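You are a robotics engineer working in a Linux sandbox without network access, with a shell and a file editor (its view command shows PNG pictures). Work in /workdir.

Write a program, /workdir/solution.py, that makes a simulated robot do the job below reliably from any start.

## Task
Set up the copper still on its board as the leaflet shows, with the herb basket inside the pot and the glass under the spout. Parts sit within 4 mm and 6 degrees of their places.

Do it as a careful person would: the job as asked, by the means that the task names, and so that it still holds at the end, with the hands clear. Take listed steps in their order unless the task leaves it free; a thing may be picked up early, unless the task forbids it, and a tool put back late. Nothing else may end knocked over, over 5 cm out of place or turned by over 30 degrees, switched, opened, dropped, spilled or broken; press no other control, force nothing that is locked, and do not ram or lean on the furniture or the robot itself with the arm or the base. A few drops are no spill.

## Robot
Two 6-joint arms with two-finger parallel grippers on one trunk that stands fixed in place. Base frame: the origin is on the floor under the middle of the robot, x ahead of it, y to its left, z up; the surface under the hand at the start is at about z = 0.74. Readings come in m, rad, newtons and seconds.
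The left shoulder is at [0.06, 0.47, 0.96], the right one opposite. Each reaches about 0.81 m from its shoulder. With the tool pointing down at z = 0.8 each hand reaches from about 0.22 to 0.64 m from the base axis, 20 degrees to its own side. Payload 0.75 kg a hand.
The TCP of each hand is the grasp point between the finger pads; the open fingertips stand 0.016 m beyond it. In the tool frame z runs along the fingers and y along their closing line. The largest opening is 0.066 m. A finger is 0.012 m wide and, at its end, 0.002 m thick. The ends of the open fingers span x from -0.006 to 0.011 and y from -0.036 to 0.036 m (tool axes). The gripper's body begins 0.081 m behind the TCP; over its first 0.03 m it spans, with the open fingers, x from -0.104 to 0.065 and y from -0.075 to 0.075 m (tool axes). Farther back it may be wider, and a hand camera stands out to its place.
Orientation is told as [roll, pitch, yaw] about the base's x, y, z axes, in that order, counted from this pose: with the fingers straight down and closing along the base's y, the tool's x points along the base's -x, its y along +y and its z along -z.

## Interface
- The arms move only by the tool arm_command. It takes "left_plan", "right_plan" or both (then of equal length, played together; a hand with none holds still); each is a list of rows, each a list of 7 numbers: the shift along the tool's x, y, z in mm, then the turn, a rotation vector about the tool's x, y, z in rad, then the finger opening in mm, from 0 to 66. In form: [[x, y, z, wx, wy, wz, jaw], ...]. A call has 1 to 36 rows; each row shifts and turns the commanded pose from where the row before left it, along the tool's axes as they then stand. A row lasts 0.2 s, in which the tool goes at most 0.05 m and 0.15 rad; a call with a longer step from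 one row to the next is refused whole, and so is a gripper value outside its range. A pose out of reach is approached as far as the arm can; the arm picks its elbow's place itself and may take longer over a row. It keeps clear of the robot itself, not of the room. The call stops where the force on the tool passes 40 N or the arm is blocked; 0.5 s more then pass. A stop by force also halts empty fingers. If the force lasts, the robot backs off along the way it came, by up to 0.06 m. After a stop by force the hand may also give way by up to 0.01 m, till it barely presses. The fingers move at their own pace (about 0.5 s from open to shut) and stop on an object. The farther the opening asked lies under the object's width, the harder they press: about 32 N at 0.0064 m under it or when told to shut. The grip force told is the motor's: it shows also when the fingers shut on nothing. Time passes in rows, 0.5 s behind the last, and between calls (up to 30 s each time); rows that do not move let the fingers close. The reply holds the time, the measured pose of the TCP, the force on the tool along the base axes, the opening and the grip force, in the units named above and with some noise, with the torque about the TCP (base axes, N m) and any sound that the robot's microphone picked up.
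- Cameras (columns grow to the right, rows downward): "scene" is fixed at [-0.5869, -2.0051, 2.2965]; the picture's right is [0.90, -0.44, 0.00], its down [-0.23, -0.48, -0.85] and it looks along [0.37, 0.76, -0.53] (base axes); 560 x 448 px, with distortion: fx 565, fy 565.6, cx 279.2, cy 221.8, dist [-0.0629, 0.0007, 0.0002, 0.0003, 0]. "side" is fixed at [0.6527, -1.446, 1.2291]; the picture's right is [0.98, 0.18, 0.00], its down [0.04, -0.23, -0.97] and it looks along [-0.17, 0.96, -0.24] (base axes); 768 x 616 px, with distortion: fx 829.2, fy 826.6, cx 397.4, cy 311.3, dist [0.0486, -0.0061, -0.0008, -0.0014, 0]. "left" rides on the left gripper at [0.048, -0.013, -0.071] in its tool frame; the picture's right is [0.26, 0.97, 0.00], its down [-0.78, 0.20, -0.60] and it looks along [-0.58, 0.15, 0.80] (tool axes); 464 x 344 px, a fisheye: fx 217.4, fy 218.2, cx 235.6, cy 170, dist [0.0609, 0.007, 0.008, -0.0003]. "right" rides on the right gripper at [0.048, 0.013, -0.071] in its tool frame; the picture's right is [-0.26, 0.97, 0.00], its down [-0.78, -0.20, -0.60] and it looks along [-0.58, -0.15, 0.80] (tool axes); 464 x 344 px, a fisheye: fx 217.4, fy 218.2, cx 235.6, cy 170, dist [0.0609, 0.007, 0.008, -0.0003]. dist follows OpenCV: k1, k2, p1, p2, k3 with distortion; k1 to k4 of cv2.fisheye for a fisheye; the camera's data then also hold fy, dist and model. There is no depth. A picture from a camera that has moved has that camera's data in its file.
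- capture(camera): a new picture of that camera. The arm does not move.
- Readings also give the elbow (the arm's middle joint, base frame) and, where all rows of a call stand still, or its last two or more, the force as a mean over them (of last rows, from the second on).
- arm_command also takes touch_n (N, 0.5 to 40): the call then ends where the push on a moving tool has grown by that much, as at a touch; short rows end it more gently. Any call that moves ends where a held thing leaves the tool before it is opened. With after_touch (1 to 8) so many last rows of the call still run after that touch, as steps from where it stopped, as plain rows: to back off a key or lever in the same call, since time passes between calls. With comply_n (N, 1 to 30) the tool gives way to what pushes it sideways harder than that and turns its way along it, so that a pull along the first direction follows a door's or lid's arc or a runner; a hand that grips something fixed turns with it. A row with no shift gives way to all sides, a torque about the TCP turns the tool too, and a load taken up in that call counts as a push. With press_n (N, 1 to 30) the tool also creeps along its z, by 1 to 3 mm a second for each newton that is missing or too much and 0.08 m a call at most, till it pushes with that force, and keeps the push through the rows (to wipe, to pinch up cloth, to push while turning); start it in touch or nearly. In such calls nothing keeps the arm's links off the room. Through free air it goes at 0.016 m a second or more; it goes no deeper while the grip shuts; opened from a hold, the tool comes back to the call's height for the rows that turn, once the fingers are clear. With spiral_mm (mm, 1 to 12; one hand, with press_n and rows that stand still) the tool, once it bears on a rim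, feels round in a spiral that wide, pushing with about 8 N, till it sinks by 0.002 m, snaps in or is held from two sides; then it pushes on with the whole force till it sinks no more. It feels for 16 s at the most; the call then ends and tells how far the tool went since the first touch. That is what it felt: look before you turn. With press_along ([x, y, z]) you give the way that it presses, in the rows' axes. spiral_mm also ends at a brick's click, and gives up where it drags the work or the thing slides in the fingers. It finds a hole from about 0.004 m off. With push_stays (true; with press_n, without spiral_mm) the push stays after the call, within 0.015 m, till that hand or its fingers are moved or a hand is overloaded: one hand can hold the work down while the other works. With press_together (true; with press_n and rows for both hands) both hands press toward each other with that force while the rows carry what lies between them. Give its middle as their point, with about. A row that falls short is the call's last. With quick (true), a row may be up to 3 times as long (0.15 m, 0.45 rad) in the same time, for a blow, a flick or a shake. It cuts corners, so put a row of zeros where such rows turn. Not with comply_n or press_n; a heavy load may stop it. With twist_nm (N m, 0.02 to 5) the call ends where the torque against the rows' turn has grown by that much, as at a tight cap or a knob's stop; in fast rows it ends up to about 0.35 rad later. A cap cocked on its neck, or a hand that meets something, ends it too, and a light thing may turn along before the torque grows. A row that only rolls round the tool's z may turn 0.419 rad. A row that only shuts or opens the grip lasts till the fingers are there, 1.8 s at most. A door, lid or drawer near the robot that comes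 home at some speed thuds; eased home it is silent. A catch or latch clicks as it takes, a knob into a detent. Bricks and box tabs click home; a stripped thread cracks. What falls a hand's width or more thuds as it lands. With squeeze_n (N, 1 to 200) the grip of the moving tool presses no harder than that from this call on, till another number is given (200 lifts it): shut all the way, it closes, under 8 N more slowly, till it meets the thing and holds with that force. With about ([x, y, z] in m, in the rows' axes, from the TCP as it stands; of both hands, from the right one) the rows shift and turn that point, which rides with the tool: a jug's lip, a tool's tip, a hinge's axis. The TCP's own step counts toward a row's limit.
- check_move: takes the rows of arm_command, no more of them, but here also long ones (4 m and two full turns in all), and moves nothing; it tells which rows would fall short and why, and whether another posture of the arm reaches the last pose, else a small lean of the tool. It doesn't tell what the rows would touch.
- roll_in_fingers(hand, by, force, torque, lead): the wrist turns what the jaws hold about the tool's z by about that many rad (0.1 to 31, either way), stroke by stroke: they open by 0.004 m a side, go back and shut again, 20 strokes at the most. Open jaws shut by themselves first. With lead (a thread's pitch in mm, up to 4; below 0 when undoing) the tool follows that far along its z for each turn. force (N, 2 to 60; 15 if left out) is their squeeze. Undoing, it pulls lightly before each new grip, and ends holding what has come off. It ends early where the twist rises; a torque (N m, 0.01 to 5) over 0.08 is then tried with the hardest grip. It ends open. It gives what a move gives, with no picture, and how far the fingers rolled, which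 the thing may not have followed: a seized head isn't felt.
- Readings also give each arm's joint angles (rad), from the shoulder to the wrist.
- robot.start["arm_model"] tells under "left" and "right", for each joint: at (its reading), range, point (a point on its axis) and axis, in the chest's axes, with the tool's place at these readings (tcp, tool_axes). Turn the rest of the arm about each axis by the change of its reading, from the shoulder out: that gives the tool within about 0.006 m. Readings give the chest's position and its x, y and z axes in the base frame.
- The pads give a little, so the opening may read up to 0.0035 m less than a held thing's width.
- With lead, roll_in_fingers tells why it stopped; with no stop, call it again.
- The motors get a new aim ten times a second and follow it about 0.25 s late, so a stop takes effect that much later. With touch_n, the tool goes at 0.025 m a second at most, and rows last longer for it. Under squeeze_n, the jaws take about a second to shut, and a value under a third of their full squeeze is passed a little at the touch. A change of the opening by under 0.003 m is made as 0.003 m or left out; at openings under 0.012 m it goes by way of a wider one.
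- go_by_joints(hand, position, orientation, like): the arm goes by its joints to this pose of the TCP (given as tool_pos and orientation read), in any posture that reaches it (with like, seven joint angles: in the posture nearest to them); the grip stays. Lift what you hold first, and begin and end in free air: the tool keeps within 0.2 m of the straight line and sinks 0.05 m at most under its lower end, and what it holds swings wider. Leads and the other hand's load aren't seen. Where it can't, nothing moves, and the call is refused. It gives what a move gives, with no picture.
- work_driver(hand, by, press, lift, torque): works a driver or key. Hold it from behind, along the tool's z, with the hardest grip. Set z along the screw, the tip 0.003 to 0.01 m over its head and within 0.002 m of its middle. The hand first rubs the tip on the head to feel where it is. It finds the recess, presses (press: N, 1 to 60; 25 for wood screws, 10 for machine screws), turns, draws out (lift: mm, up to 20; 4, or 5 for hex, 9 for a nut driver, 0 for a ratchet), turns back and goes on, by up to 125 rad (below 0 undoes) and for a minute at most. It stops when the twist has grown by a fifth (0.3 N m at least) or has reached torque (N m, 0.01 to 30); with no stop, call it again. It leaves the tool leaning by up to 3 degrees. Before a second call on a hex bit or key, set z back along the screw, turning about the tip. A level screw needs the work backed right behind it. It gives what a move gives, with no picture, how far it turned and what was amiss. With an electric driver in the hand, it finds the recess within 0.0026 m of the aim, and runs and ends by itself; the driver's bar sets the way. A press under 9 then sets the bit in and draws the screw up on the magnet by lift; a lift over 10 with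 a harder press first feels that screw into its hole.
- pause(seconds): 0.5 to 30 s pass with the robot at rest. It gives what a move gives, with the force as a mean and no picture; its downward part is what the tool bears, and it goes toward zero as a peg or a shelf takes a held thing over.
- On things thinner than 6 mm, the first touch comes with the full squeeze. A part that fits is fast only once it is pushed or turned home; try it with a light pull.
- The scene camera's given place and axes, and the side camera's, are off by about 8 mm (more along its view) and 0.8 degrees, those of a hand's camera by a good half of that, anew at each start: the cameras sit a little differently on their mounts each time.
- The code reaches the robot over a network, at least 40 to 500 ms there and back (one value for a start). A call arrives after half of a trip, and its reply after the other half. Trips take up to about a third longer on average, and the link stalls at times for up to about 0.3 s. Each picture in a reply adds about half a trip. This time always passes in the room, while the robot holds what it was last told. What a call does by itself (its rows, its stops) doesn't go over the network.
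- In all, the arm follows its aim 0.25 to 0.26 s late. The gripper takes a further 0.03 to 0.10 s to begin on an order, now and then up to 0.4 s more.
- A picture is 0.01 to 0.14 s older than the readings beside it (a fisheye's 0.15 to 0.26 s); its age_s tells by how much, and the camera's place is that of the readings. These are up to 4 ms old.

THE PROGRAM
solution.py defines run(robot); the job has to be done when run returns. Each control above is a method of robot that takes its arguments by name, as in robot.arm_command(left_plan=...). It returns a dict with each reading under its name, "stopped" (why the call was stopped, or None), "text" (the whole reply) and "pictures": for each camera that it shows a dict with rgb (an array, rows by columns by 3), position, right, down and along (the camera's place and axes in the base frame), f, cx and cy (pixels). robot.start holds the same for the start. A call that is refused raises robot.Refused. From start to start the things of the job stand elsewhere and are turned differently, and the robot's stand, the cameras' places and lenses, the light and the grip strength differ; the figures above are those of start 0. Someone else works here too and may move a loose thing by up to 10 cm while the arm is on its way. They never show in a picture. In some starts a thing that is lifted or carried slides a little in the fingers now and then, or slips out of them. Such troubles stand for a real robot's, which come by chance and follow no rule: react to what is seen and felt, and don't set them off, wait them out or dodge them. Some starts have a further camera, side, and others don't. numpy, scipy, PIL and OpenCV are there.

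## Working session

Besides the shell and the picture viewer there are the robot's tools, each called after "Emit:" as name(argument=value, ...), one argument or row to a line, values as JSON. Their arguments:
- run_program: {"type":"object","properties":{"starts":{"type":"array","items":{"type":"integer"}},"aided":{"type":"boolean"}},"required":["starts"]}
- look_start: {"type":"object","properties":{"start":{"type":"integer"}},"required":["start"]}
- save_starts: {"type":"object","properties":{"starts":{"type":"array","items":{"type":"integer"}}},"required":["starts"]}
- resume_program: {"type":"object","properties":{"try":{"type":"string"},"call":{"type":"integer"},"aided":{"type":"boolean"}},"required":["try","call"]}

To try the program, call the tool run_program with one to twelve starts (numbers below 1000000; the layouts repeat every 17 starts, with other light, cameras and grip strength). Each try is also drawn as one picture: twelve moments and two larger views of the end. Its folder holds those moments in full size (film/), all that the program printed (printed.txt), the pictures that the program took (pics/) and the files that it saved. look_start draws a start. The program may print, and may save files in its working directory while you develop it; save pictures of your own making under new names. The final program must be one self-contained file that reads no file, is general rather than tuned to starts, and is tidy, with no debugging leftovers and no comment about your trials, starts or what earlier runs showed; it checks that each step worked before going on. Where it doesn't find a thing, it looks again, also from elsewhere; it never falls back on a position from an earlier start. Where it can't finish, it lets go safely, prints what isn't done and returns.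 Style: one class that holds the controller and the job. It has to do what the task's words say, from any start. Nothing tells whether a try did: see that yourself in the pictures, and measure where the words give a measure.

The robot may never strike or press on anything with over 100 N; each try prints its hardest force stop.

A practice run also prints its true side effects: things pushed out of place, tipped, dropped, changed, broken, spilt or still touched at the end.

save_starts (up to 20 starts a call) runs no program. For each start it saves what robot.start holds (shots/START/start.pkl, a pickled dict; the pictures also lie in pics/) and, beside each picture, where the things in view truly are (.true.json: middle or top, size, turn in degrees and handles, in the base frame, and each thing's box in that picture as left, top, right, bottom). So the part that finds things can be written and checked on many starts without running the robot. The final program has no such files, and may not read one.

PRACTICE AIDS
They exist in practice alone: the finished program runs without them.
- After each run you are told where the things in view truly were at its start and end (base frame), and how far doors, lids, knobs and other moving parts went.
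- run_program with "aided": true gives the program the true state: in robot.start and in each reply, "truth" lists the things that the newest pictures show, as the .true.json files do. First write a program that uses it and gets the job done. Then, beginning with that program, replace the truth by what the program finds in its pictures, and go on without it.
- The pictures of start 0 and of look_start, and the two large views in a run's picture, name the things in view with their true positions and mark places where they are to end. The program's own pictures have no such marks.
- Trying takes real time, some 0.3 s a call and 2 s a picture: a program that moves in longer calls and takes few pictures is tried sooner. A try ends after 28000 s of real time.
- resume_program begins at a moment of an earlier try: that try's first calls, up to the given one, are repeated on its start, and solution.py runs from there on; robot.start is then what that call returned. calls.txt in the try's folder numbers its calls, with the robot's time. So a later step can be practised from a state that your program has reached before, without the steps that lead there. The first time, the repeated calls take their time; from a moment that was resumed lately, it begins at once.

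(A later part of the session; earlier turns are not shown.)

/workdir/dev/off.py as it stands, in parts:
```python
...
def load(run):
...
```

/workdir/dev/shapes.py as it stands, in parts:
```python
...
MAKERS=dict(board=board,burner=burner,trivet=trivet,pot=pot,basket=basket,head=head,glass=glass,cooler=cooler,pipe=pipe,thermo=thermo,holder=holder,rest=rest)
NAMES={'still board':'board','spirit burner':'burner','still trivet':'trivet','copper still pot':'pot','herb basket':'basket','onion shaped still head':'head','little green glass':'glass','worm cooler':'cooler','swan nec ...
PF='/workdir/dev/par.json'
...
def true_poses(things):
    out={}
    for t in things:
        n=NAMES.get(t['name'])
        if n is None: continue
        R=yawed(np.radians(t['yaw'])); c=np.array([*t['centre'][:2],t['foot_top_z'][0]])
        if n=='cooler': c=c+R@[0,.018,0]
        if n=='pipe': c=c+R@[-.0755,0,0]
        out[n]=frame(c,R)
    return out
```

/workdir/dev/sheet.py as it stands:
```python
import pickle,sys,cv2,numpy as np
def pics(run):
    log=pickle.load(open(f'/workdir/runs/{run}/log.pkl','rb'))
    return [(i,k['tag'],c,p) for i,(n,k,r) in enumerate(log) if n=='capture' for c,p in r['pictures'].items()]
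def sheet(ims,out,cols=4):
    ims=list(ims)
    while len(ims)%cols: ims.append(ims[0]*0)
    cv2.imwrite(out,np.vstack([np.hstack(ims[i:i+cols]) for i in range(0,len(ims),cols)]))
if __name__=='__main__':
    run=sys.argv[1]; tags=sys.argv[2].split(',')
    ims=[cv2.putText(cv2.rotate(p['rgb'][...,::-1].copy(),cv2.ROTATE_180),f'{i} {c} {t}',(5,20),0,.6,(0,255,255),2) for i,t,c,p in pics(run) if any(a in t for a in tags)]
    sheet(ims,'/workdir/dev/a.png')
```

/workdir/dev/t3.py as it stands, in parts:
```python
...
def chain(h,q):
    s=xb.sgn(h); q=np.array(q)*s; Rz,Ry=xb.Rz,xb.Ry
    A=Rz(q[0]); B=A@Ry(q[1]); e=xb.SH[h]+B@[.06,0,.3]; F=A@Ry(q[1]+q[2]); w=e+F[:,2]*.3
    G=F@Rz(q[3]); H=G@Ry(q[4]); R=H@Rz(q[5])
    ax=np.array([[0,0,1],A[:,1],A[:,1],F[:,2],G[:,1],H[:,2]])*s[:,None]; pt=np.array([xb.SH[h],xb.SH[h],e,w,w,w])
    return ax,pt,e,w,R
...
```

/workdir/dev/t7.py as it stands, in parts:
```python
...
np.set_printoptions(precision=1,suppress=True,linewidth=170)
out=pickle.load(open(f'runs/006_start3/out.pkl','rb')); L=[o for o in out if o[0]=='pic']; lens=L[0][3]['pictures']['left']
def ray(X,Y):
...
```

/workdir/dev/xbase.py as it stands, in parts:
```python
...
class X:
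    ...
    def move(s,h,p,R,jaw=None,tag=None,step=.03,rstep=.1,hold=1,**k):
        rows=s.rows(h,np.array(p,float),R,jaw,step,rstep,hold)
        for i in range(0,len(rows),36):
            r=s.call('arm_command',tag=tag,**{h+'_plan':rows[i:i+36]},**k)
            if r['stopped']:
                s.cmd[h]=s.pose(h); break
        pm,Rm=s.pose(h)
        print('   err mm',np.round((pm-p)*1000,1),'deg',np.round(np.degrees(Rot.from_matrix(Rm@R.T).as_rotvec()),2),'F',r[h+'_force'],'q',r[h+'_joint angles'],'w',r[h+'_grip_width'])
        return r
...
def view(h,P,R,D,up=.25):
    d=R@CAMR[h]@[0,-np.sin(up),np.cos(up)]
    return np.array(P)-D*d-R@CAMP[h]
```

View /workdir/dev/a.png

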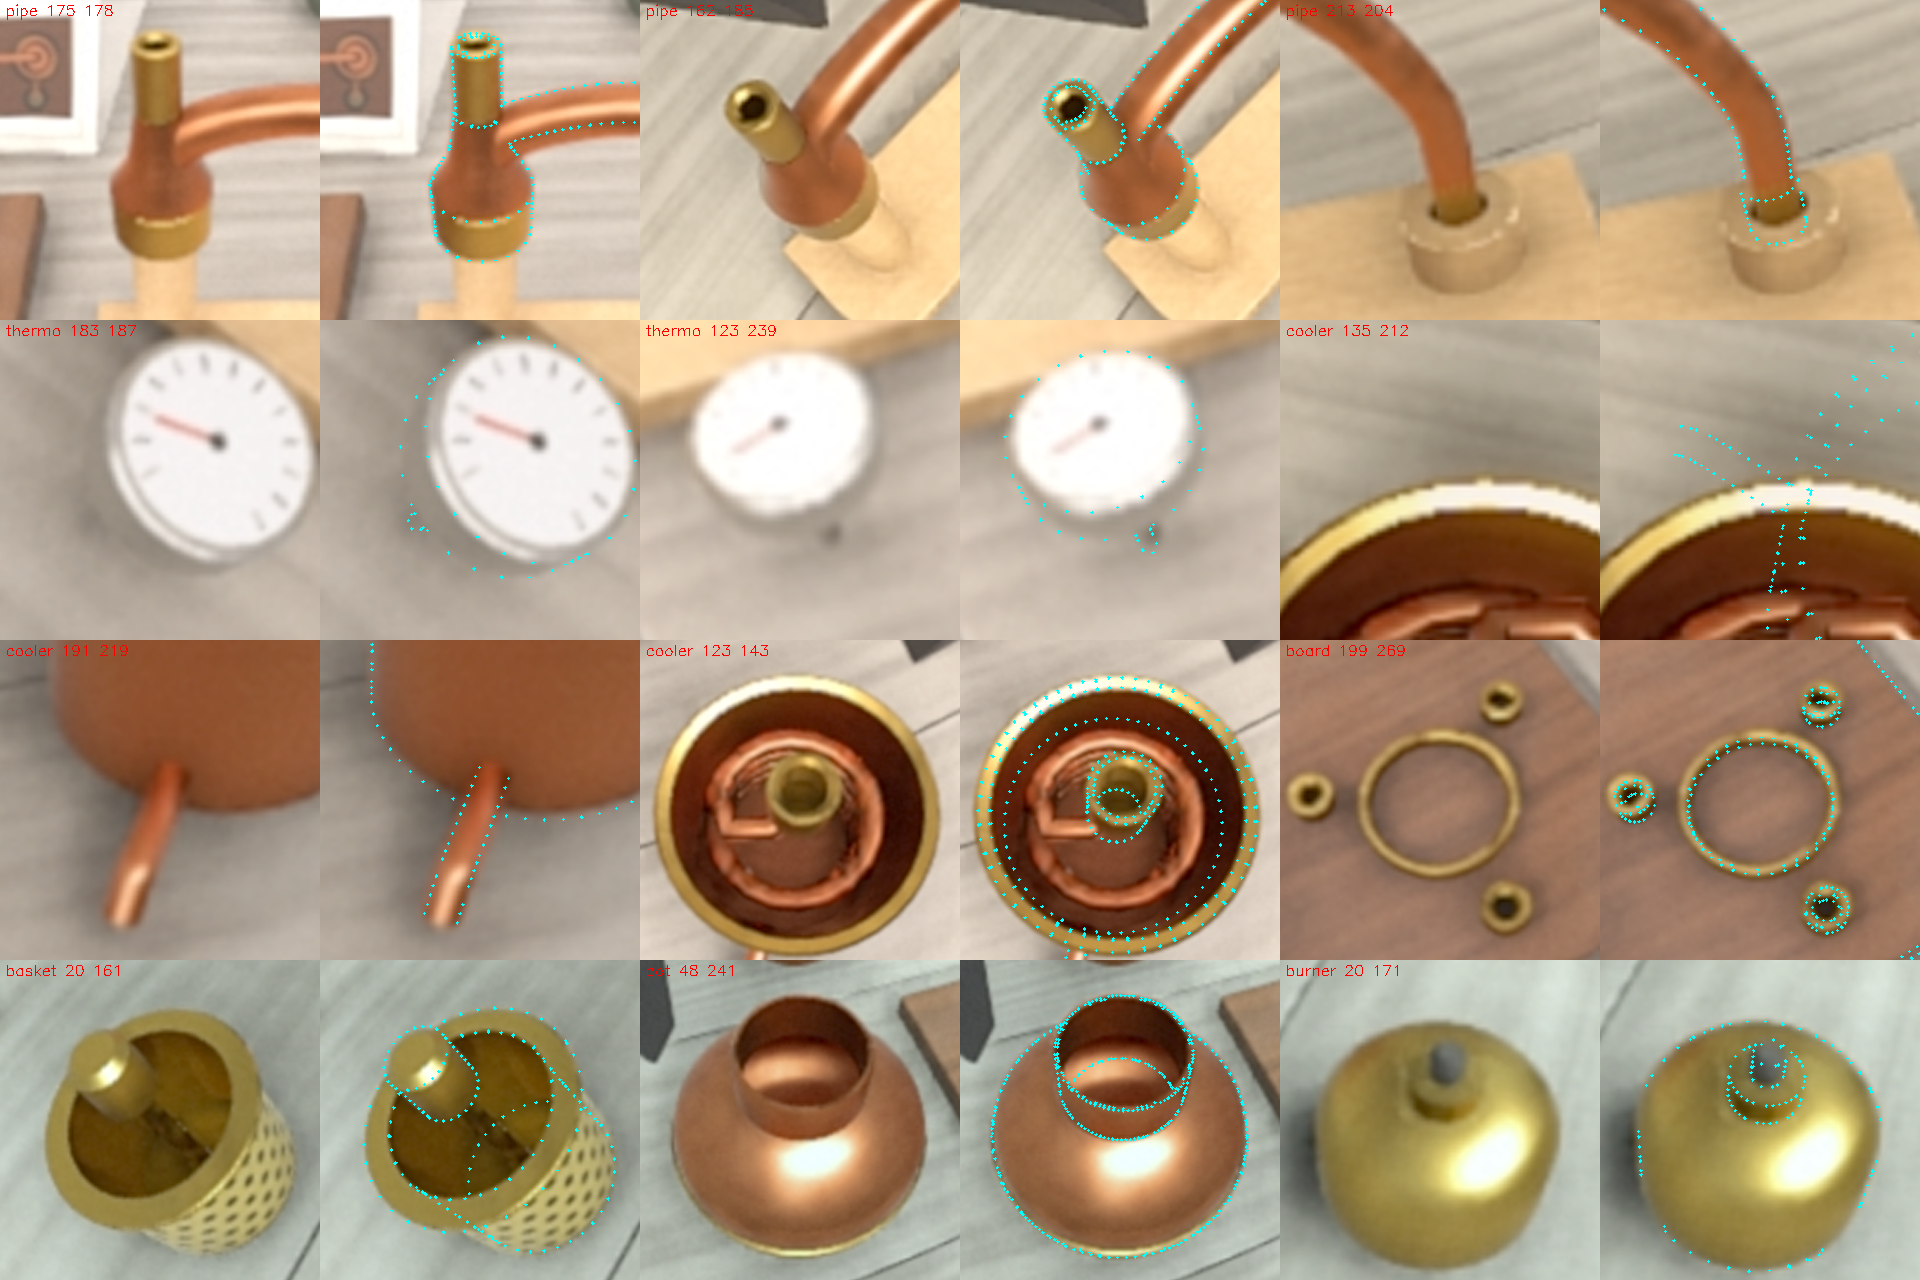

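```bash
cd /workdir; cat > src/1_geometry.py <<'E'
"""Sets up the copper still on its board, in the order of the leaflet.

The hand cameras are matched against outline models of the parts. One Kalman
filter holds the errors of both arms and the poses of all parts. One hand
carries a part while the other hand's camera watches it go into its seat.
"""
from types import SimpleNamespace

import cv2
import numpy as np
from scipy.interpolate import CubicSpline
from scipy.linalg import block_diag
from scipy.spatial import ConvexHull, cKDTree
from scipy.spatial.transform import Rotation

MM = 1e-3
DEG = np.pi / 180
UP = np.array([0.0, 0.0, 1.0])
TABLE = 0.74


# ---------------------------------------------------------------- frames

def unit(v):
    return v / (np.linalg.norm(v, axis=-1, keepdims=True) + 1e-12)


def skew(v):
    return np.array([[0, -v[2], v[1]], [v[2], 0, -v[0]], [-v[1], v[0], 0]])


def rotation(v):
    return cv2.Rodrigues(np.array(v, float))[0]


def frame(position=(0, 0, 0), axes=np.eye(3)):
    pose = np.eye(4)
    pose[:3, :3], pose[:3, 3] = axes, position
    return pose


def spin(angle):
    return frame(axes=rotation([0, 0, angle]))


def raised(pose, height):
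    return frame(UP * height) @ pose


def inverse(pose):
    return frame(-pose[:3, :3].T @ pose[:3, 3], pose[:3, :3].T)


def apply(pose, points):
    return points @ pose[:3, :3].T + pose[:3, 3]


def nudge(twist):
    """The frame reached by a shift and a rotation vector."""
    return frame(twist[:3], rotation(twist[3:]))


def gap(a, b):
    """The twist that nudges frame a onto frame b."""
    step = inverse(a) @ b
    return np.r_[step[:3, 3], Rotation.from_matrix(step[:3, :3]).as_rotvec()]


def carried(pose):
    """Turns a twist of a frame into the twist of `pose`, which rides on it."""
    back = pose[:3, :3].T
    return np.block([[back, -back @ skew(pose[:3, 3])], [np.zeros((3, 3)), back]])


def heading(pose):
    return np.arctan2(pose[1, 0] - pose[0, 1], pose[0, 0] + pose[1, 1])


def lean(pose):
    return np.arccos(np.clip(pose[2, 2], -1, 1))


def levelled(pose):
    return frame(pose[:3, 3]) @ spin(heading(pose))


def wrapped(angle, period=2 * np.pi):
    return (angle + period / 2) % period - period / 2


def between(a, b, step=0.015, turn=0.1):
    """Frames on the straight way from a to b, without a."""
    twist = gap(a, b)
    count = int(max(np.linalg.norm(twist[:3]) / step, np.linalg.norm(twist[3:]) / turn)) + 1
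    return [a @ nudge(twist * (i + 1) / count) for i in range(count)]


def spread(shift, turn):
    """A pose covariance from deviations in mm and degrees."""
    return np.diag(np.r_[np.ones(3) * shift * MM, np.ones(3) * turn * DEG] ** 2)


# ---------------------------------------------------------------- solids
# A solid has smooth skins, sharp creases and a signed distance. Sizes are given in mm.

def curve(points, density=3):
    points = np.array(points, float)
    length = np.r_[0, np.cumsum(np.linalg.norm(np.diff(points, axis=0), axis=1))]
    at = np.interp(np.arange(density * (len(points) - 1) + 1) / density, np.arange(len(points)), length)
    return [tuple(p) for p in CubicSpline(length, points, bc_type="natural")(at)]


def solid(skins, creases, distance, low, high):
    return SimpleNamespace(skins=skins, creases=creases, distance=distance, low=low, high=high)


def turned(outline, hidden=(), at=(0, 0), arc=(0, 360)):
    """A solid of revolution. Its (radius, height) outline runs anticlockwise; `hidden` closes it unseen."""
    p = np.array([*outline, *hidden], float) * MM
    centre = np.array([*at, 0]) * MM
    radius = p[:, 0].max()
    angles = np.radians(np.linspace(*arc, int(np.clip(round(radius / MM / 6) * 12, 24, 96)) + 1))
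    out = np.c_[np.cos(angles), np.sin(angles), 0 * angles]

    def sweep(rows):
        return rows[:, None, :1] * out + rows[:, None, 1:] * UP

    side = np.roll(p, -1, 0) - p
    normal = unit(side[:, ::-1] * [1, -1])
    sharp = (normal * np.roll(normal, 1, 0)).sum(1) < 0.8
    corner = unit(normal + np.roll(normal, 1, 0))
    skins, creases = [], []
    for i in range(len(outline)):
        j, length = (i + 1) % len(p), np.linalg.norm(side[i])
        if j < len(outline) and p[i, 0] + p[j, 0] > 0:
            t = np.linspace(0, 1, int(length / (2 * MM)) + 2)[:, None]
            a, b = (normal[i] if sharp[k] or length > 9 * MM else corner[k] for k in (i, j))
            skins.append((sweep(p[i] + t * side[i]) + centre, sweep(unit(a + t * (b - a)))))
        if sharp[i] and p[i, 0] > 0:
            creases.append((sweep(p[[i]])[0] + centre, sweep(corner[[i]])[0], np.cross(UP, out)))

    cell = 0.25 * MM
    origin = np.array([0, p[:, 1].min() - 12 * MM])
    size = ((p.max(0) + 12 * MM - origin) / cell).astype(int) + 1
    inside = np.zeros(size[::-1], np.uint8)
    cv2.fillPoly(inside, [np.round((p - origin) / cell * 16).astype(np.int32)], 1, shift=4)
    field = cell * (cv2.distanceTransform(1 - inside, cv2.DIST_L2, 5) - cv2.distanceTransform(inside, cv2.DIST_L2, 5))

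    def distance(points):
        x, y, z = (points - centre).T
        place = (np.c_[np.hypot(x, y), z] - origin) / cell
        index = np.clip(np.round(place), 0, size - 1).astype(int)
        result = field[index[:, 1], index[:, 0]] + np.linalg.norm(place - index, axis=1) * cell
        if arc != (0, 360):
            in_gap = (np.degrees(np.arctan2(y, x)) - arc[0]) % 360 > arc[1] - arc[0]
            result[in_gap] = np.maximum(result[in_gap], 2 * MM)
        return result

    return solid(skins, creases, distance,
                 centre + [-radius, -radius, p[:, 1].min()], centre + [radius, radius, p[:, 1].max()])


def ring(inner, outer, bottom, top, **place):
    return turned([(inner, bottom), (outer, bottom), (outer, top), (inner, top)], **place)


def rod(radius, bottom, top, **place):
    return turned([(0, bottom), (radius, bottom), (radius, top), (0, top)], **place)


def tube(path, radius):
    p, radius = np.array(path, float) * MM, radius * MM
    across = unit(np.cross(p[-1] - p[0], p[len(p) // 2] - p[0]))
    inward = np.cross(unit(np.gradient(p, axis=0)), across)
    angles = np.linspace(0, 2 * np.pi, 25)[:, None]
    normals = np.cos(angles) * across + np.sin(angles) * inward[:, None]
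    tree = cKDTree(p)
    return solid([(p[:, None] + radius * normals, normals)], [], lambda points: tree.query(points)[0] - radius,
                 p.min(0) - radius, p.max(0) + radius)


def straight_crease(a, b, outward, spacing=2.5 * MM):
    count = int(np.linalg.norm(b - a) / spacing) + 1
    t = (np.arange(count)[:, None] + 0.5) / count
    return a + t * (b - a), np.tile(unit(outward), (count, 1)), np.tile(unit(b - a), (count, 1))


def convex(corners):
    p = np.array(corners, float) * MM
    hull = ConvexHull(p)
    normals = hull.equations[:, :3]
    creases = [straight_crease(*p[np.delete(face, k)], normals[i] + normals[j])
               for i, (face, others) in enumerate(zip(hull.simplices, hull.neighbors))
               for k, j in enumerate(others) if j > i and normals[i] @ normals[j] < 0.9]
    planes = np.unique(hull.equations.round(9), axis=0)
    return solid([], creases, lambda points: (points @ planes[:, :3].T + planes[:, 3]).max(1), p.min(0), p.max(0))


def block(xs, ys, zs):
    return convex([(x, y, z) for x in xs for y in ys for z in zs])


def shape(*solids):
    """Joins solids. `cloud` samples the surface for collision tests."""
    points, normals, links, count = [np.zeros((0, 3))], [np.zeros((0, 3))], [np.zeros((0, 2), int)], 0
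    for skin, skin_normals in (skin for s in solids for skin in s.skins):
        index = np.arange(skin[..., 0].size).reshape(skin.shape[:2]) + count
        links += [np.c_[index[:-1].ravel(), index[1:].ravel()], np.c_[index[:, :-1].ravel(), index[:, 1:].ravel()]]
        points.append(skin.reshape(-1, 3))
        normals.append(skin_normals.reshape(-1, 3))
        count += index.size
    crease, outward, along = (np.concatenate([c[k] for s in solids for c in s.creases]) for k in range(3))
    cloud = np.concatenate([crease, *points])
    cloud = cloud[np.unique(np.floor(cloud / (5 * MM)), axis=0, return_index=True)[1]]
    return SimpleNamespace(solids=solids, points=np.concatenate(points), normals=np.concatenate(normals),
                           links=np.concatenate(links), crease=crease, outward=outward, along=along, cloud=cloud,
                           low=np.min([s.low for s in solids], 0), high=np.max([s.high for s in solids], 0))


def distance_to(model, points, limit=0.03):
    """Signed distances of points from a shape, cut off at `limit`."""
    result = np.full(len(points), limit)
    for s in model.solids:
        near = np.flatnonzero(((points > s.low - limit) & (points < s.high + limit)).all(1))
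        if len(near):
            result[near] = np.minimum(result[near], s.distance(points[near]))
    return result


def contour(model, eye):
    """Points on the outlines and creases seen from `eye`, their normals across the view, and the way out."""
    facing = ((model.points - eye) * model.normals).sum(1)
    i, j = model.links[facing[model.links[:, 0]] * facing[model.links[:, 1]] < 0].T
    t = (facing[i] / (facing[i] - facing[j]))[:, None]
    points = model.points[i] + t * (model.points[j] - model.points[i])
    normals = unit(model.normals[i] + t * (model.normals[j] - model.normals[i]))
    across = unit(np.cross(model.crease - eye, model.along))
    across *= np.where((across * model.outward).sum(1) < 0, -1, 1)[:, None]
    return np.r_[points, model.crease], np.r_[normals, across], np.r_[normals, model.outward]


def blocked(model, eye, points, margin=0.0):
    """Which of the points the shape hides from `eye`."""
    length = np.linalg.norm(eye - points, axis=1)
    way = (eye - points) / length[:, None] + 1e-12
    hit = np.zeros(len(points), bool)
    for s in model.solids:
        a, b = (s.low - margin - points) / way, (s.high + margin - points) / way
        enter, leave = np.maximum(np.minimum(a, b).max(1), 0), np.minimum(np.maximum(a, b).min(1), length)
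        rays = np.flatnonzero((leave > enter) & ~hit)
        t = enter[rays]
        while len(rays):
            room = s.distance(points[rays] + t[:, None] * way[rays]) - margin
            hit[rays[room < 0]] = True
            t = t + np.maximum(room, 0.8 * MM)
            going = (room >= 0) & (t < leave[rays])
            rays, t = rays[going], t[going]
    return hit
E
cat > src/2_parts.py <<'E'


# ---------------------------------------------------------------- the parts
# Each part's frame lies in the middle of its foot, z up.

POT_AT, COOLER_AT, GLASS_AT = (-78.6, 18.3), (82.4, 18.0), (82.4, -55.4)
LEGS = [(46 * np.cos(a), 46 * np.sin(a)) for a in np.radians([90, 210, 330])]
PIPE_SPAN = 161

SHAPES = {
    "board": shape(
        block((-150, 150), (-90, 90), (0, 16)),
        ring(25.2, 27.8, 16, 21.5, at=POT_AT),
        *[ring(4.4, 7.2, 16, 23, at=np.add(POT_AT, leg)) for leg in LEGS],
        ring(19.3, 21.8, 16, 21.5, at=GLASS_AT),
        turned([(0, 16), (33.3, 16), (33.3, 24.6), (17.3, 35), (16.8, 40), (21.3, 57.6), (13.7, 82), (23, 83),
                (44.2, 90.2), (44.2, 100), (0, 100)], at=COOLER_AT),
        ring(41.3, 43.5, 100, 116, at=COOLER_AT, arc=(-79, 259))),
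    "burner": shape(turned([(0, 0), (23, 0), (23.9, 1.5), *curve([(23.9, 20.6), (20.2, 26), (15, 29.2), (7, 30)]),
                            (7, 35.6), (3, 35.6), (3, 42), (0, 42)])),
    "trivet": shape(ring(42, 50, 55, 66), *[rod(3.1, 0, 55, at=leg) for leg in LEGS]),
    "pot": shape(turned([(0, 0), *curve([(42.4, 0), (52.5, 10), (58.7, 24), (60.3, 38), (57.1, 52), (47.8, 66),
                                         (35.6, 76), (25.8, 80)]), (25.8, 104), (24.2, 104)],
                        hidden=[(24.2, 55), (0, 55)])),
    "basket": shape(turned([(0, 0), (21, 0), (21, 39), (27, 39), (27, 41), (20.3, 41)], hidden=[(19.5, 2), (0, 2)]),
                    turned([(0, 50), (6.9, 50), (6.9, 63.5), (0, 64)])),
    "head": shape(turned([(28, 0), (30.1, 0), *curve([(30.1, 15.2), (38.9, 25), (40, 38), (37.3, 51), (25.5, 63),
                                                      (16.3, 73), (10.5, 78.6)]), (10.5, 102), (7.8, 102)],
                         hidden=[(7.8, 70), (0, 70), (0, 45), (28, 40)])),
    "glass": shape(turned([(0, 0), (17.8, 0), (21.5, 55), (20.3, 55)], hidden=[(16.5, 7), (0, 7)])),
    "cooler": shape(turned([(0, 0), (39.6, 0), (39.6, 70.5), (40.1, 73.3), (36.3, 73.3)], hidden=[(37, 55), (0, 55)]),
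                    turned([(8.9, 75), (8.9, 97), (6.7, 97)], hidden=[(6.7, 55), (8.9, 55)]),
                    tube(curve([(0, -39, 11.7), (0, -50, 11.7), (0, -60, 11), (0, -67, 9), (0, -72.3, 4)], 4), 3.3)),
    "pipe": shape(turned([(11.8, 74.4), (14.8, 74.4), (14.8, 91), (8.5, 103.2), (6.4, 116), (5.9, 116.2), (5.9, 136),
                          (3.2, 136)], hidden=[(3.2, 106), (0, 106), (0, 92), (11.8, 92)]),
                  tube(curve([(4, 0, 111.7), (25, 0, 117.8), (55, 0, 118.8), (90, 0, 105.9), (117.3, 0, 90),
                              (149.7, 0, 60), (160.5, 0, 32), (PIPE_SPAN, 0, 14)], 10), 5.2),
                  turned([(0, 0), (5.2, 0), (5.2, 14)], hidden=[(4, 20), (0, 20)], at=(PIPE_SPAN, 0))),
    "thermometer": shape(turned([(0, 33.5), (17, 33.5), (17, 40.5), (16.3, 42), (0, 42)]), rod(1.7, 0, 33.5)),
    "holder": shape(turned([(0, 0), (20, 0), (20, 4.5), (8.8, 4.5), (8.8, 27), (0, 27)])),
    "rest": shape(block((-110, 110), (-30, 30), (0, 10)), rod(10.4, 10, 102, at=(-80.3, 0)),
                  ring(6.7, 12.7, 10, 24.2, at=(80.5, 0))),
}
E
cat > src/3_arm.py <<'E'


# ---------------------------------------------------------------- the arms

HANDS = ("left", "right")
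OTHER = {"left": "right", "right": "left"}
SIDE = {"left": 1, "right": -1}
SHOULDER = {hand: np.array([0.06, 0.47 * SIDE[hand], 0.96]) for hand in HANDS}
SENSE = {"left": np.array([-1, 1, 1, -1, 1, -1]), "right": np.ones(6)}
UPPER_ARM, FOREARM, WRIST = np.array([0.06, 0, 0.3]), 0.3, 0.2
JOINT_LOW = np.array([-3.054, -1.815, 0.035, -3.054, -1.833, -3.054])
JOINT_HIGH = np.array([3.054, 1.222, 3.107, 3.054, 2.199, 3.054])
FINGERS_DOWN = np.diag([-1.0, 1, -1])
OPEN = 0.066
MOUNT = {hand: frame([0.048, -0.0127 * s, -0.0707], Rotation.from_matrix(np.transpose(
    [[0.256 * s, 0.9667, 0], [-0.776, 0.2055 * s, -0.5965], [-0.5765, 0.1525 * s, 0.8025]])).as_matrix())
    for hand, s in SIDE.items()}


def aimed(azimuth, tilt):
    """Tool axes: fingers down, then tilted toward the azimuth; they close level."""
    return rotation([0, 0, azimuth]) @ rotation([0, -tilt, 0]) @ FINGERS_DOWN


def linkage(hand, joints):
    """The tool frame and, for each joint, its axis and a point on it."""
    q = joints * SENSE[hand]
    waist = rotation([0, 0, q[0]])
    elbow = SHOULDER[hand] + waist @ rotation([0, q[1], 0]) @ UPPER_ARM
    forearm = waist @ rotation([0, q[1] + q[2], 0])
    wrist = elbow + FOREARM * forearm[:, 2]
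    rolled = forearm @ rotation([0, 0, q[3]])
    axes = rolled @ rotation([0, q[4], 0]) @ rotation([0, 0, q[5]])
    return SimpleNamespace(
        tool=frame(wrist + WRIST * axes[:, 2], axes), elbow=elbow, wrist=wrist,
        axes=np.array([UP, waist[:, 1], waist[:, 1], forearm[:, 2], rolled[:, 1], axes[:, 2]]) * SENSE[hand][:, None],
        points=np.array([SHOULDER[hand], SHOULDER[hand], elbow, wrist, wrist, wrist]))


def joints_for(hand, tool):
    """The joint angles for a tool frame, elbow up; an unreachable frame gives a straight arm."""
    wrist = tool[:3, 3] - WRIST * tool[:3, 2] - SHOULDER[hand]
    upper, crook = np.linalg.norm(UPPER_ARM), np.arctan2(UPPER_ARM[0], UPPER_ARM[2])
    bend = np.arccos(np.clip((wrist @ wrist - upper ** 2 - FOREARM ** 2) / (2 * upper * FOREARM), -1, 1))
    waist = np.arctan2(wrist[1], wrist[0])
    pitch = (np.arctan2(np.hypot(*wrist[:2]), wrist[2])
             - np.arctan2(FOREARM * np.sin(bend), upper + FOREARM * np.cos(bend)))
    rest = (rotation([0, 0, waist]) @ rotation([0, pitch + bend, 0])).T @ tool[:3, :3]
    return SENSE[hand] * np.array([waist, pitch - crook, bend + crook, np.arctan2(rest[1, 2], rest[0, 2]),
                                   np.arccos(np.clip(rest[2, 2], -1, 1)), np.arctan2(rest[2, 1], -rest[2, 0])])


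def weight_torques(hand, chain):
    """What the weight of the links asks of each joint, in N m."""
    masses = [(2, (SHOULDER[hand] + chain.elbow) / 2, 0.8), (3, (chain.elbow + chain.wrist) / 2, 0.8),
              (6, apply(chain.tool, np.array([-0.01, 0, -0.12])), 0.7)]
    torques = np.zeros(6)
    for count, centre, mass in masses:
        arms = centre - chain.points[:count]
        torques[:count] += 9.8 * mass * (chain.axes[:count, 1] * arms[:, 0] - chain.axes[:count, 0] * arms[:, 1])
    return torques


# The finger on the tool's +y side; y counts from the opening at the fingertips.
FINGER_PIECES = [
    [(-2, 0, 16), (8, 0, 16), (-2, 2, 16), (8, 2, 16), (19.5, 5.5, -38.5), (19.5, 23.5, -38.5),
     (-27, 7, -54), (-27, 14, -54), (-12, 24, -54), (19.5, 29, -54)],
    [(x, y, z) for x, z in [(19.5, -38), (24, -45), (26, -52), (24, -58), (0, -58)] for y in (6.5, 31)],
    [(x, y, z) for x in (-28, 20) for y in (7, 34) for z in (-54, -90)],
]
FINGER_EDGES = [  # two ends and the way out of the finger
    [(-2, 0, 16), (-27, 7, -53), (-1, -1, 0)],
    [(-2, 0, 16), (8, 0, 16), (0, -1, 1)],
    [(8, 1, 16), (19.5, 23.5, -38), (1, 1, 0.5)],
    [(9.5, 5.8, -43.6), (4, 3.3, -17), (-1, -1, 0)],
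]


def finger(side):
    mirror = np.array([1, side, 1])
    model = shape(*[convex(np.array(piece) * mirror) for piece in FINGER_PIECES])
    model.hulls = [np.concatenate([crease[0] for crease in s.creases]) for s in model.solids]
    return model


def finger_edges(width):
    """The straight edges of both fingers, by which a hand's camera finds its own place."""
    creases = [straight_crease(*(np.array([a, b]) * MM + [0, width / 2, 0]) * [1, side, 1],
                               np.array(out) * [1, side, 1], 1.5 * MM)
               for a, b, out in FINGER_EDGES for side in (1, -1)]
    model = shape(solid([], creases, None, np.zeros(3), np.zeros(3)))
    model.solids = ()
    return model


FINGER = {side: finger(side) for side in (1, -1)}
PALM = shape(block((-32, 30), (-75, 75), (-100, -81)), block((-32, 30), (-32, 32), (-215, -100)),
             block((-106, -30), (-24, 24), (-135, -81)), block((30, 65), (-32, 32), (-105, -68)))


def hand_pieces(tool, width):
    """The shapes of a hand, each with its frame."""
    return [(PALM, tool)] + [(FINGER[side], tool @ frame([0, side * width / 2, 0])) for side in (1, -1)]
E
cat > src/4_vision.py <<'E'


# ---------------------------------------------------------------- pictures

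def project(lens, points):
    """Fisheye pixels of points given in the camera's frame."""
    radius = np.hypot(points[..., 0], points[..., 1]) + 1e-12
    angle = np.arctan2(radius, points[..., 2])
    a2, (k1, k2, k3, k4) = angle * angle, (float(k) for k in lens["dist"])
    scale = angle * (1 + a2 * (k1 + a2 * (k2 + a2 * (k3 + a2 * k4)))) / radius
    return np.stack([lens["f"] * scale * points[..., 0] + lens["cx"],
                     lens["fy"] * scale * points[..., 1] + lens["cy"]], -1)


def sample(image, pixels, how=cv2.INTER_LINEAR):
    return cv2.remap(image, pixels.astype(np.float32), None, how)


def make_view(picture):
    image = picture["rgb"].astype(np.float32)
    rows, columns = np.indices(image.shape[:2])
    lit = np.hypot(columns - picture["cx"], rows - picture["cy"]) < 1.17 * picture["f"]
    lit[:2], lit[-2:], lit[:, :2], lit[:, -2:] = False, False, False, False
    return SimpleNamespace(lens=picture, image=image, usable=lit.astype(np.uint8), edges={})


def mask_fingers(view, mount, width):
    hidden = np.zeros_like(view.usable)
    for model, pose in hand_pieces(inverse(mount), width)[1:]:
        for hull in model.hulls:
            pixels = np.round(project(view.lens, apply(pose, hull))).astype(np.int32)
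            cv2.fillConvexPoly(hidden, cv2.convexHull(pixels), 1)
    view.usable = view.usable & (1 - cv2.dilate(hidden, np.ones((5, 5))))
    view.edges = {}


def in_view(view, points):
    """Which points, given in the camera's frame, fall on usable pixels."""
    if not len(points):
        return np.zeros(0, bool)
    return sample(view.usable, project(view.lens, points)[None], cv2.INTER_NEAREST)[0] > 0


def visible_edges(view, model, pose, others, spacing=3.0):
    """Unhidden edge points of a shape at `pose` in the camera's frame, and their normals."""
    eye = inverse(pose)[:3, 3]
    points, normals, outward = contour(model, eye)
    keep = np.flatnonzero(in_view(view, apply(pose, points)))
    lifted = points + 0.45 * MM * outward + 0.3 * MM * normals + 1.2 * MM * unit(eye - points)
    keep = keep[~blocked(model, eye, lifted[keep])]
    cells = (project(view.lens, apply(pose, points[keep])) / spacing).astype(int) @ [1, 4096]
    keep = keep[np.unique(cells, return_index=True)[1]]
    for other, other_pose, margin in others:
        step = inverse(other_pose) @ pose
        keep = keep[~blocked(other, apply(step, eye), apply(step, lifted[keep]), margin)]
    return points[keep], normals[keep]


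def edge_strength(view, blur):
    """How near each pixel lies to an edge, from 0 to 1, for eight directions of its normal."""
    if blur not in view.edges:
        smooth = cv2.GaussianBlur(view.image, None, 0.7)
        dx, dy = (cv2.Sobel(smooth, cv2.CV_32F, 1 - k, k, scale=1 / 8) for k in (0, 1))
        xx, xy, yy = (dx * dx).sum(2), (dx * dy).sum(2), (dy * dy).sum(2)
        size, angle = np.sqrt(xx + yy), np.arctan2(2 * xy, xx - yy) / 2
        pixels = np.dstack(np.indices(size.shape)[::-1])
        step = np.dstack([np.cos(angle), np.sin(angle)])
        crest = (size >= sample(size, pixels + step)) & (size >= sample(size, pixels - step)) & (view.usable > 0)
        layers = []
        for k in range(8):
            along = crest & (np.abs(wrapped(angle - k * np.pi / 8, np.pi)) < 0.33)
            near = [cv2.distanceTransform((~(along & (size > level))).astype(np.uint8), cv2.DIST_L2, 3)
                    for level in (5, 12)]
            layers.append(np.minimum(near, 1e3))
        for width in (1.3, 3.0):
            view.edges[width] = np.exp(-0.5 * (np.array(layers) / width) ** 2).mean(1)
    return view.edges[blur]


def edge_scores(view, pose, points, normals, twists, blur):
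    """The mean edge strength under a contour, for each of many twists of its pose."""
    turns = pose[:3, :3] @ Rotation.from_rotvec(twists[:, 3:]).as_matrix()
    moved = (points @ turns.transpose(0, 2, 1) + apply(pose, twists[:, None, :3])).astype(np.float32)
    across = project(view.lens, apply(pose, points + MM * normals)) - project(view.lens, apply(pose, points))
    layer = np.round(np.arctan2(across[:, 1], across[:, 0]) / (np.pi / 8)).astype(int) % 8
    pixels = np.clip(np.round(project(view.lens, moved)).astype(int), 0, np.array(view.usable.shape[::-1]) - 1)
    return edge_strength(view, blur)[layer, pixels[..., 1], pixels[..., 0]].mean(1)


def edge_candidates(view, pose, points, normals, reach):
    """For each contour point, the offsets in pixels and the weights of the picture's edges across it."""
    ray = unit(apply(pose, points))
    across = normals @ pose[:3, :3].T
    along = np.cross(ray, across)
    steps = np.arange(-reach - 1, reach + 1.01, 0.5)
    line = ray[:, None] + steps[:, None] / view.lens["f"] * across[:, None]
    pixels = [project(view.lens, line + s / view.lens["f"] * along[:, None]) for s in (-1, 0, 1)]
    colours = sum(sample(view.image, p, cv2.INTER_CUBIC) for p in pixels) / 3
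    slope = np.linalg.norm(colours[:, 2:] - colours[:, :-2], axis=-1)
    before, peak, after = slope[:, :-2], slope[:, 1:-1], slope[:, 2:]
    offsets = steps[2:-2] + 0.25 * (before - after) / np.minimum(before - 2 * peak + after, -1e-6)
    usable = sample(view.usable, pixels[1], cv2.INTER_NEAREST)[:, 2:-2] > 0
    peak = np.where((peak > before) & (peak >= after) & usable, peak, 0)
    best = np.argsort(-peak, 1)[:, :3]
    peak = np.take_along_axis(peak, best, 1)
    weights = np.minimum(peak / 16, 1) ** 2 * np.sqrt(peak / (peak[:, :1] + 1e-6))
    return np.take_along_axis(offsets, best, 1), weights


def pixel_slopes(view, pose, points, normals):
    """How far each contour point moves across its edge, in pixels, for a twist of the pose."""
    scale = view.lens["f"] / np.linalg.norm(apply(pose, points), axis=1)
    return scale[:, None] * np.c_[normals, np.cross(points, normals)]


def coarse_twist(view, pose, points, normals, prior, doubt):
    """Searches the twists that the prior allows for the one that lays the contour on edges."""
    random = np.random.default_rng(0)
    pick = random.permutation(len(points))[:140]
    root = np.linalg.cholesky(prior)
    draws = random.normal(size=(int(np.clip(60 * doubt ** 1.5, 200, 3000)), 6)) * 1.3
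    draws[0] = 0
    scatter = min(0.5, 3 / doubt)
    for blur in (3.0, 3.0, 3.0, 1.3, 1.3):
        scores = edge_scores(view, pose, points[pick], normals[pick], draws @ root.T, blur)
        best = draws[np.argsort(0.002 * (draws ** 2).sum(1) - scores)[:12]]
        draws = np.r_[best, np.repeat(best, 25, 0) + scatter * random.normal(size=(300, 6))]
        scatter *= 0.7
    return root @ best[0]


def fit_shape(view, model, pose, prior, others=()):
    """Fits a shape's pose in the camera's frame to the picture's edges, given a covariance for it."""
    points, normals = visible_edges(view, model, pose, others)
    if len(points) < 14:
        return None
    slopes = pixel_slopes(view, pose, points, normals)
    doubt = np.sqrt(((slopes @ prior) * slopes).sum(1).mean())
    start, stiffness = pose, np.linalg.inv(prior)
    stages = [(3, (1.3, 0.9, 0.7, 0.7))]
    if doubt > 1.5:
        pose = pose @ nudge(coarse_twist(view, pose, points, normals, prior, doubt))
        stages = [(6, (3, 2.2, 1.6))] * (2 if doubt > 8 else 1) + stages
    for reach, widths in stages:
        if pose is not start:
            points, normals = visible_edges(view, model, pose, others)
            if len(points) < 14:
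                return None
        offsets, weights = edge_candidates(view, pose, points, normals, reach)
        # A seventh unknown lets the whole outline swell, as blur and glare make it do.
        slopes = np.c_[pixel_slopes(view, pose, points, normals), np.ones(len(points))]
        step, so_far = np.zeros(7), gap(start, pose)
        for width in widths:
            match = weights * np.exp(-0.5 * ((offsets - (slopes @ step)[:, None]) / width) ** 2)
            trust = match.sum(1) / (match.sum(1) + 0.15)
            target = (match * offsets).sum(1) / (match.sum(1) + 1e-9)
            weighted = slopes.T * trust / (0.4 + width) ** 2
            information = weighted @ slopes + np.diag([0, 0, 0, 0, 0, 0, 16])
            step = np.linalg.solve(information + block_diag(stiffness, 0),
                                   weighted @ target - np.r_[stiffness @ so_far, 0])
        pose = pose @ nudge(step[:6])
    total = gap(start, pose)
    return SimpleNamespace(
        pose=pose, count=len(points), support=np.minimum(match.sum(1), 1).mean(), pull=stiffness @ total,
        surprise=np.sqrt(total @ stiffness @ total), doubt=doubt,
        information=information[:6, :6] - np.outer(information[6, :6], information[6, :6]) / information[6, 6])
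E
cat > dev/lib.py <<'E'
import glob,pickle,sys,time
sys.path.insert(0,'/workdir/dev')
for _f in sorted(glob.glob('/workdir/src/*.py')): exec(compile(open(_f).read(),_f,'exec'))
from sheet import sheet
np.set_printoptions(precision=2,suppress=True,linewidth=190)
NAMES={'still board':'board','spirit burner':'burner','still trivet':'trivet','copper still pot':'pot','herb basket':'basket','onion shaped still head':'head','little green glass':'glass','worm cooler':'cooler','swan neck pipe':'pipe','dial thermometer':'thermometer','thermometer holder':'holder','pipe rest':'rest'}
def true_poses(things):
    out={}
    for t in things:
        n=NAMES.get(t['name'])
        if n is None: continue
        T=frame([*t['centre'][:2],t['foot_top_z'][0]])@spin(np.radians(t['yaw']))
        out[n]=T@frame({'cooler':[0,.018,0],'pipe':[-.0755,0,0]}.get(n,[0,0,0]))
    return out
def overlay(view,items,s=2,label='',mask=False,gamma=1):
    im=((view.image[...,::-1]/255)**gamma*255).astype(np.uint8)
    if mask: im[view.usable==0,2]=np.maximum(im[view.usable==0,2],70)
    im=cv2.resize(im,None,fx=s,fy=s,interpolation=cv2.INTER_CUBIC)
    for X,c in items:
        for u in project(view.lens,X): cv2.circle(im,tuple(np.round(((u+.5)*s-.5)*16).astype(int)),12,c,-1,shift=4)
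    return cv2.putText(cv2.rotate(im,cv2.ROTATE_180),label,(5,20),0,.55,(0,255,255),2)
E
cat > dev/f1.py <<'E'
from lib import *
import lib
from scipy.optimize import least_squares
sets=[]
for run in ('006_start3','006_start12'):
    out=pickle.load(open(f'runs/{run}/out.pkl','rb'))
    for h in HANDS: sets.append((h,[(make_view(o[3]['pictures'][h]),o[2][h+'_grip_width']) for o in out if o[0]=='pic' and o[1]==h][:5]))
for s in range(17):
    st=pickle.load(open(f'shots/{s}/start.pkl','rb'))
    for h in HANDS: sets.append((h,[(make_view(st['pictures'][h]),.066)]))
E=np.array(FINGER_EDGES,float); E0=E.copy(); M=[]
for h,L in sets:
    f=fit_shape(L[0][0],finger_edges(L[0][1]),inverse(MOUNT[h]),carried(inverse(MOUNT[h]))@spread(4,.8)@carried(inverse(MOUNT[h])).T); M.append(f.pose)
for it,(reach,sig) in enumerate([(6,3),(6,3),(4,2),(4,1.5),(3,1),(3,1),(3,1),(3,1)]):
    n=24+6*len(sets); H=np.eye(n)*0; g=np.zeros(n); res=[]
    for k,(h,L) in enumerate(sets):
        c=24+6*k+np.arange(6)
        for v,w in L:
            for e in range(4):
                for side in (1,-1):
                    m=np.array([1,side,1]); t=np.linspace(.08,.92,[30,6,30,12][e])[:,None]
                    a,b=(E[e,:2]*MM+[0,w/2,0])*m; X=a+t*(b-a); eye=inverse(M[k])[:3,3]; N=unit(np.cross(X-eye,b-a))
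                    if e==3 and (w<.05): continue
                    if e==0 and w<.03 and side*SIDE[h]<0: continue
                    o,wt=edge_candidates(v,M[k],X,N,reach); mt=wt*np.exp(-.5*(o/sig)**2); tr=mt.sum(1)/(mt.sum(1)+.15); ta=(mt*o).sum(1)/(mt.sum(1)+1e-9)
                    S=pixel_slopes(v,M[k],X,N); J=np.c_[S,(1-t)*S[:,:3]*m*MM,t*S[:,:3]*m*MM]; cc=np.r_[c,6*e+np.arange(6)]
                    H[np.ix_(cc,cc)]+=J.T@(J*tr[:,None]); g[cc]+=J.T@(tr*ta); res.append((e,tr.mean(),(tr*ta**2).sum()/(tr.sum()+1e-9)))
        A=carried(inverse(MOUNT[h])); W=np.linalg.inv(A@spread(4,.8)@A.T)*.3; H[np.ix_(c,c)]+=W; g[c]+=W@gap(M[k],inverse(MOUNT[h]))
    W=np.ones((4,2,3))*.3; W[0,0,1:]=W[1,:,1:]=50; W[:,:,2]=np.maximum(W[:,:,2],3); W=W.ravel()
    H[:24,:24]+=np.diag(W); g[:24]+=W*(E0-E)[:,:2].ravel()
    x=np.linalg.solve(H,g); E[:,:2]+=x[:24].reshape(4,2,3); M=[m@nudge(x[24+6*k:][:6]) for k,m in enumerate(M)]
    res=np.array(res); print([(res[res[:,0]==e,1].mean().round(2),np.sqrt(res[res[:,0]==e,2].mean()).round(2)) for e in range(4)] if it in(0,7) else '',end='')
print(E[:,:2].round(1).tolist())
G=np.array([gap(MOUNT[h],inverse(m)) for (h,L),m in zip(sets,M)])*[1e3,1e3,1e3,57.3,57.3,57.3]
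print(G[:4]); print(G[[10,11,28,29]]); print(G[4::2].mean(0),G[5::2].mean(0),G.std(0))
ims=[]
for k,i in ((0,0),(0,3),(3,2),(9,0),(20,0),(31,0)):
    v,w=sets[k][1][i]; mask_fingers(v,inverse(M[k]),w); lib.FINGER_EDGES[:]=E.tolist()
    ims.append(overlay(v,[(apply(M[k],finger_edges(w).crease),(255,255,0))],1.35,mask=True,gamma=.7))
sheet(ims,'dev/a.png',3)
E
time python dev/f1.py
```

```text
[(np.float64(0.88), np.float64(0.57)), (np.float64(0.87), np.float64(0.96)), (np.float64(0.88), np.float64(0.7)), (np.float64(0.82), np.float64(1.09))][(np.float64(0.87), np.float64(0.16)), (np.float64(0.87), np.float64(0.19)), (np.float64(0.86), np.float64(0.19)), (np.float64(0.8), np.float64(0.21))][[[-1.8, 0.0, 16.0], [-26.9, 7.0, -53.0]], [[-2.0, 0.0, 16.0], [7.9, 0.1, 16.0]], [[8.0, 2.1, 16.0], [18.6, 25.7, -37.9]], [[9.7, 6.4, -43.6], [4.6, 3.5, -17.0]]]
[[ 1.86 -1.29 -3.63 -0.06  0.52  0.09]
 [ 0.47  3.26  2.46 -0.27 -0.61  0.03]
 [ 2.59 -2.8  -2.42  0.1   0.21 -0.24]
 [-0.68  1.97  0.56  0.28  0.22  0.25]]
[[ 1.97 -1.22 -3.99 -0.19  0.48  0.11]
 [ 0.43  3.39  2.24 -0.28 -0.54  0.12]
 [ 2.63 -2.79 -2.45 -0.    0.15 -0.28]
 [-0.63  1.91  0.71  0.23  0.21  0.27]]
[ 1.45  0.09 -1.7  -0.01  0.17 -0.07] [ 0.32  0.52  1.96 -0.01 -0.13  0.15] [2.39 2.51 4.98 0.26 0.34 0.27]
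real	0m6.049s
user	0m5.249s
sys	0m0.741s
```

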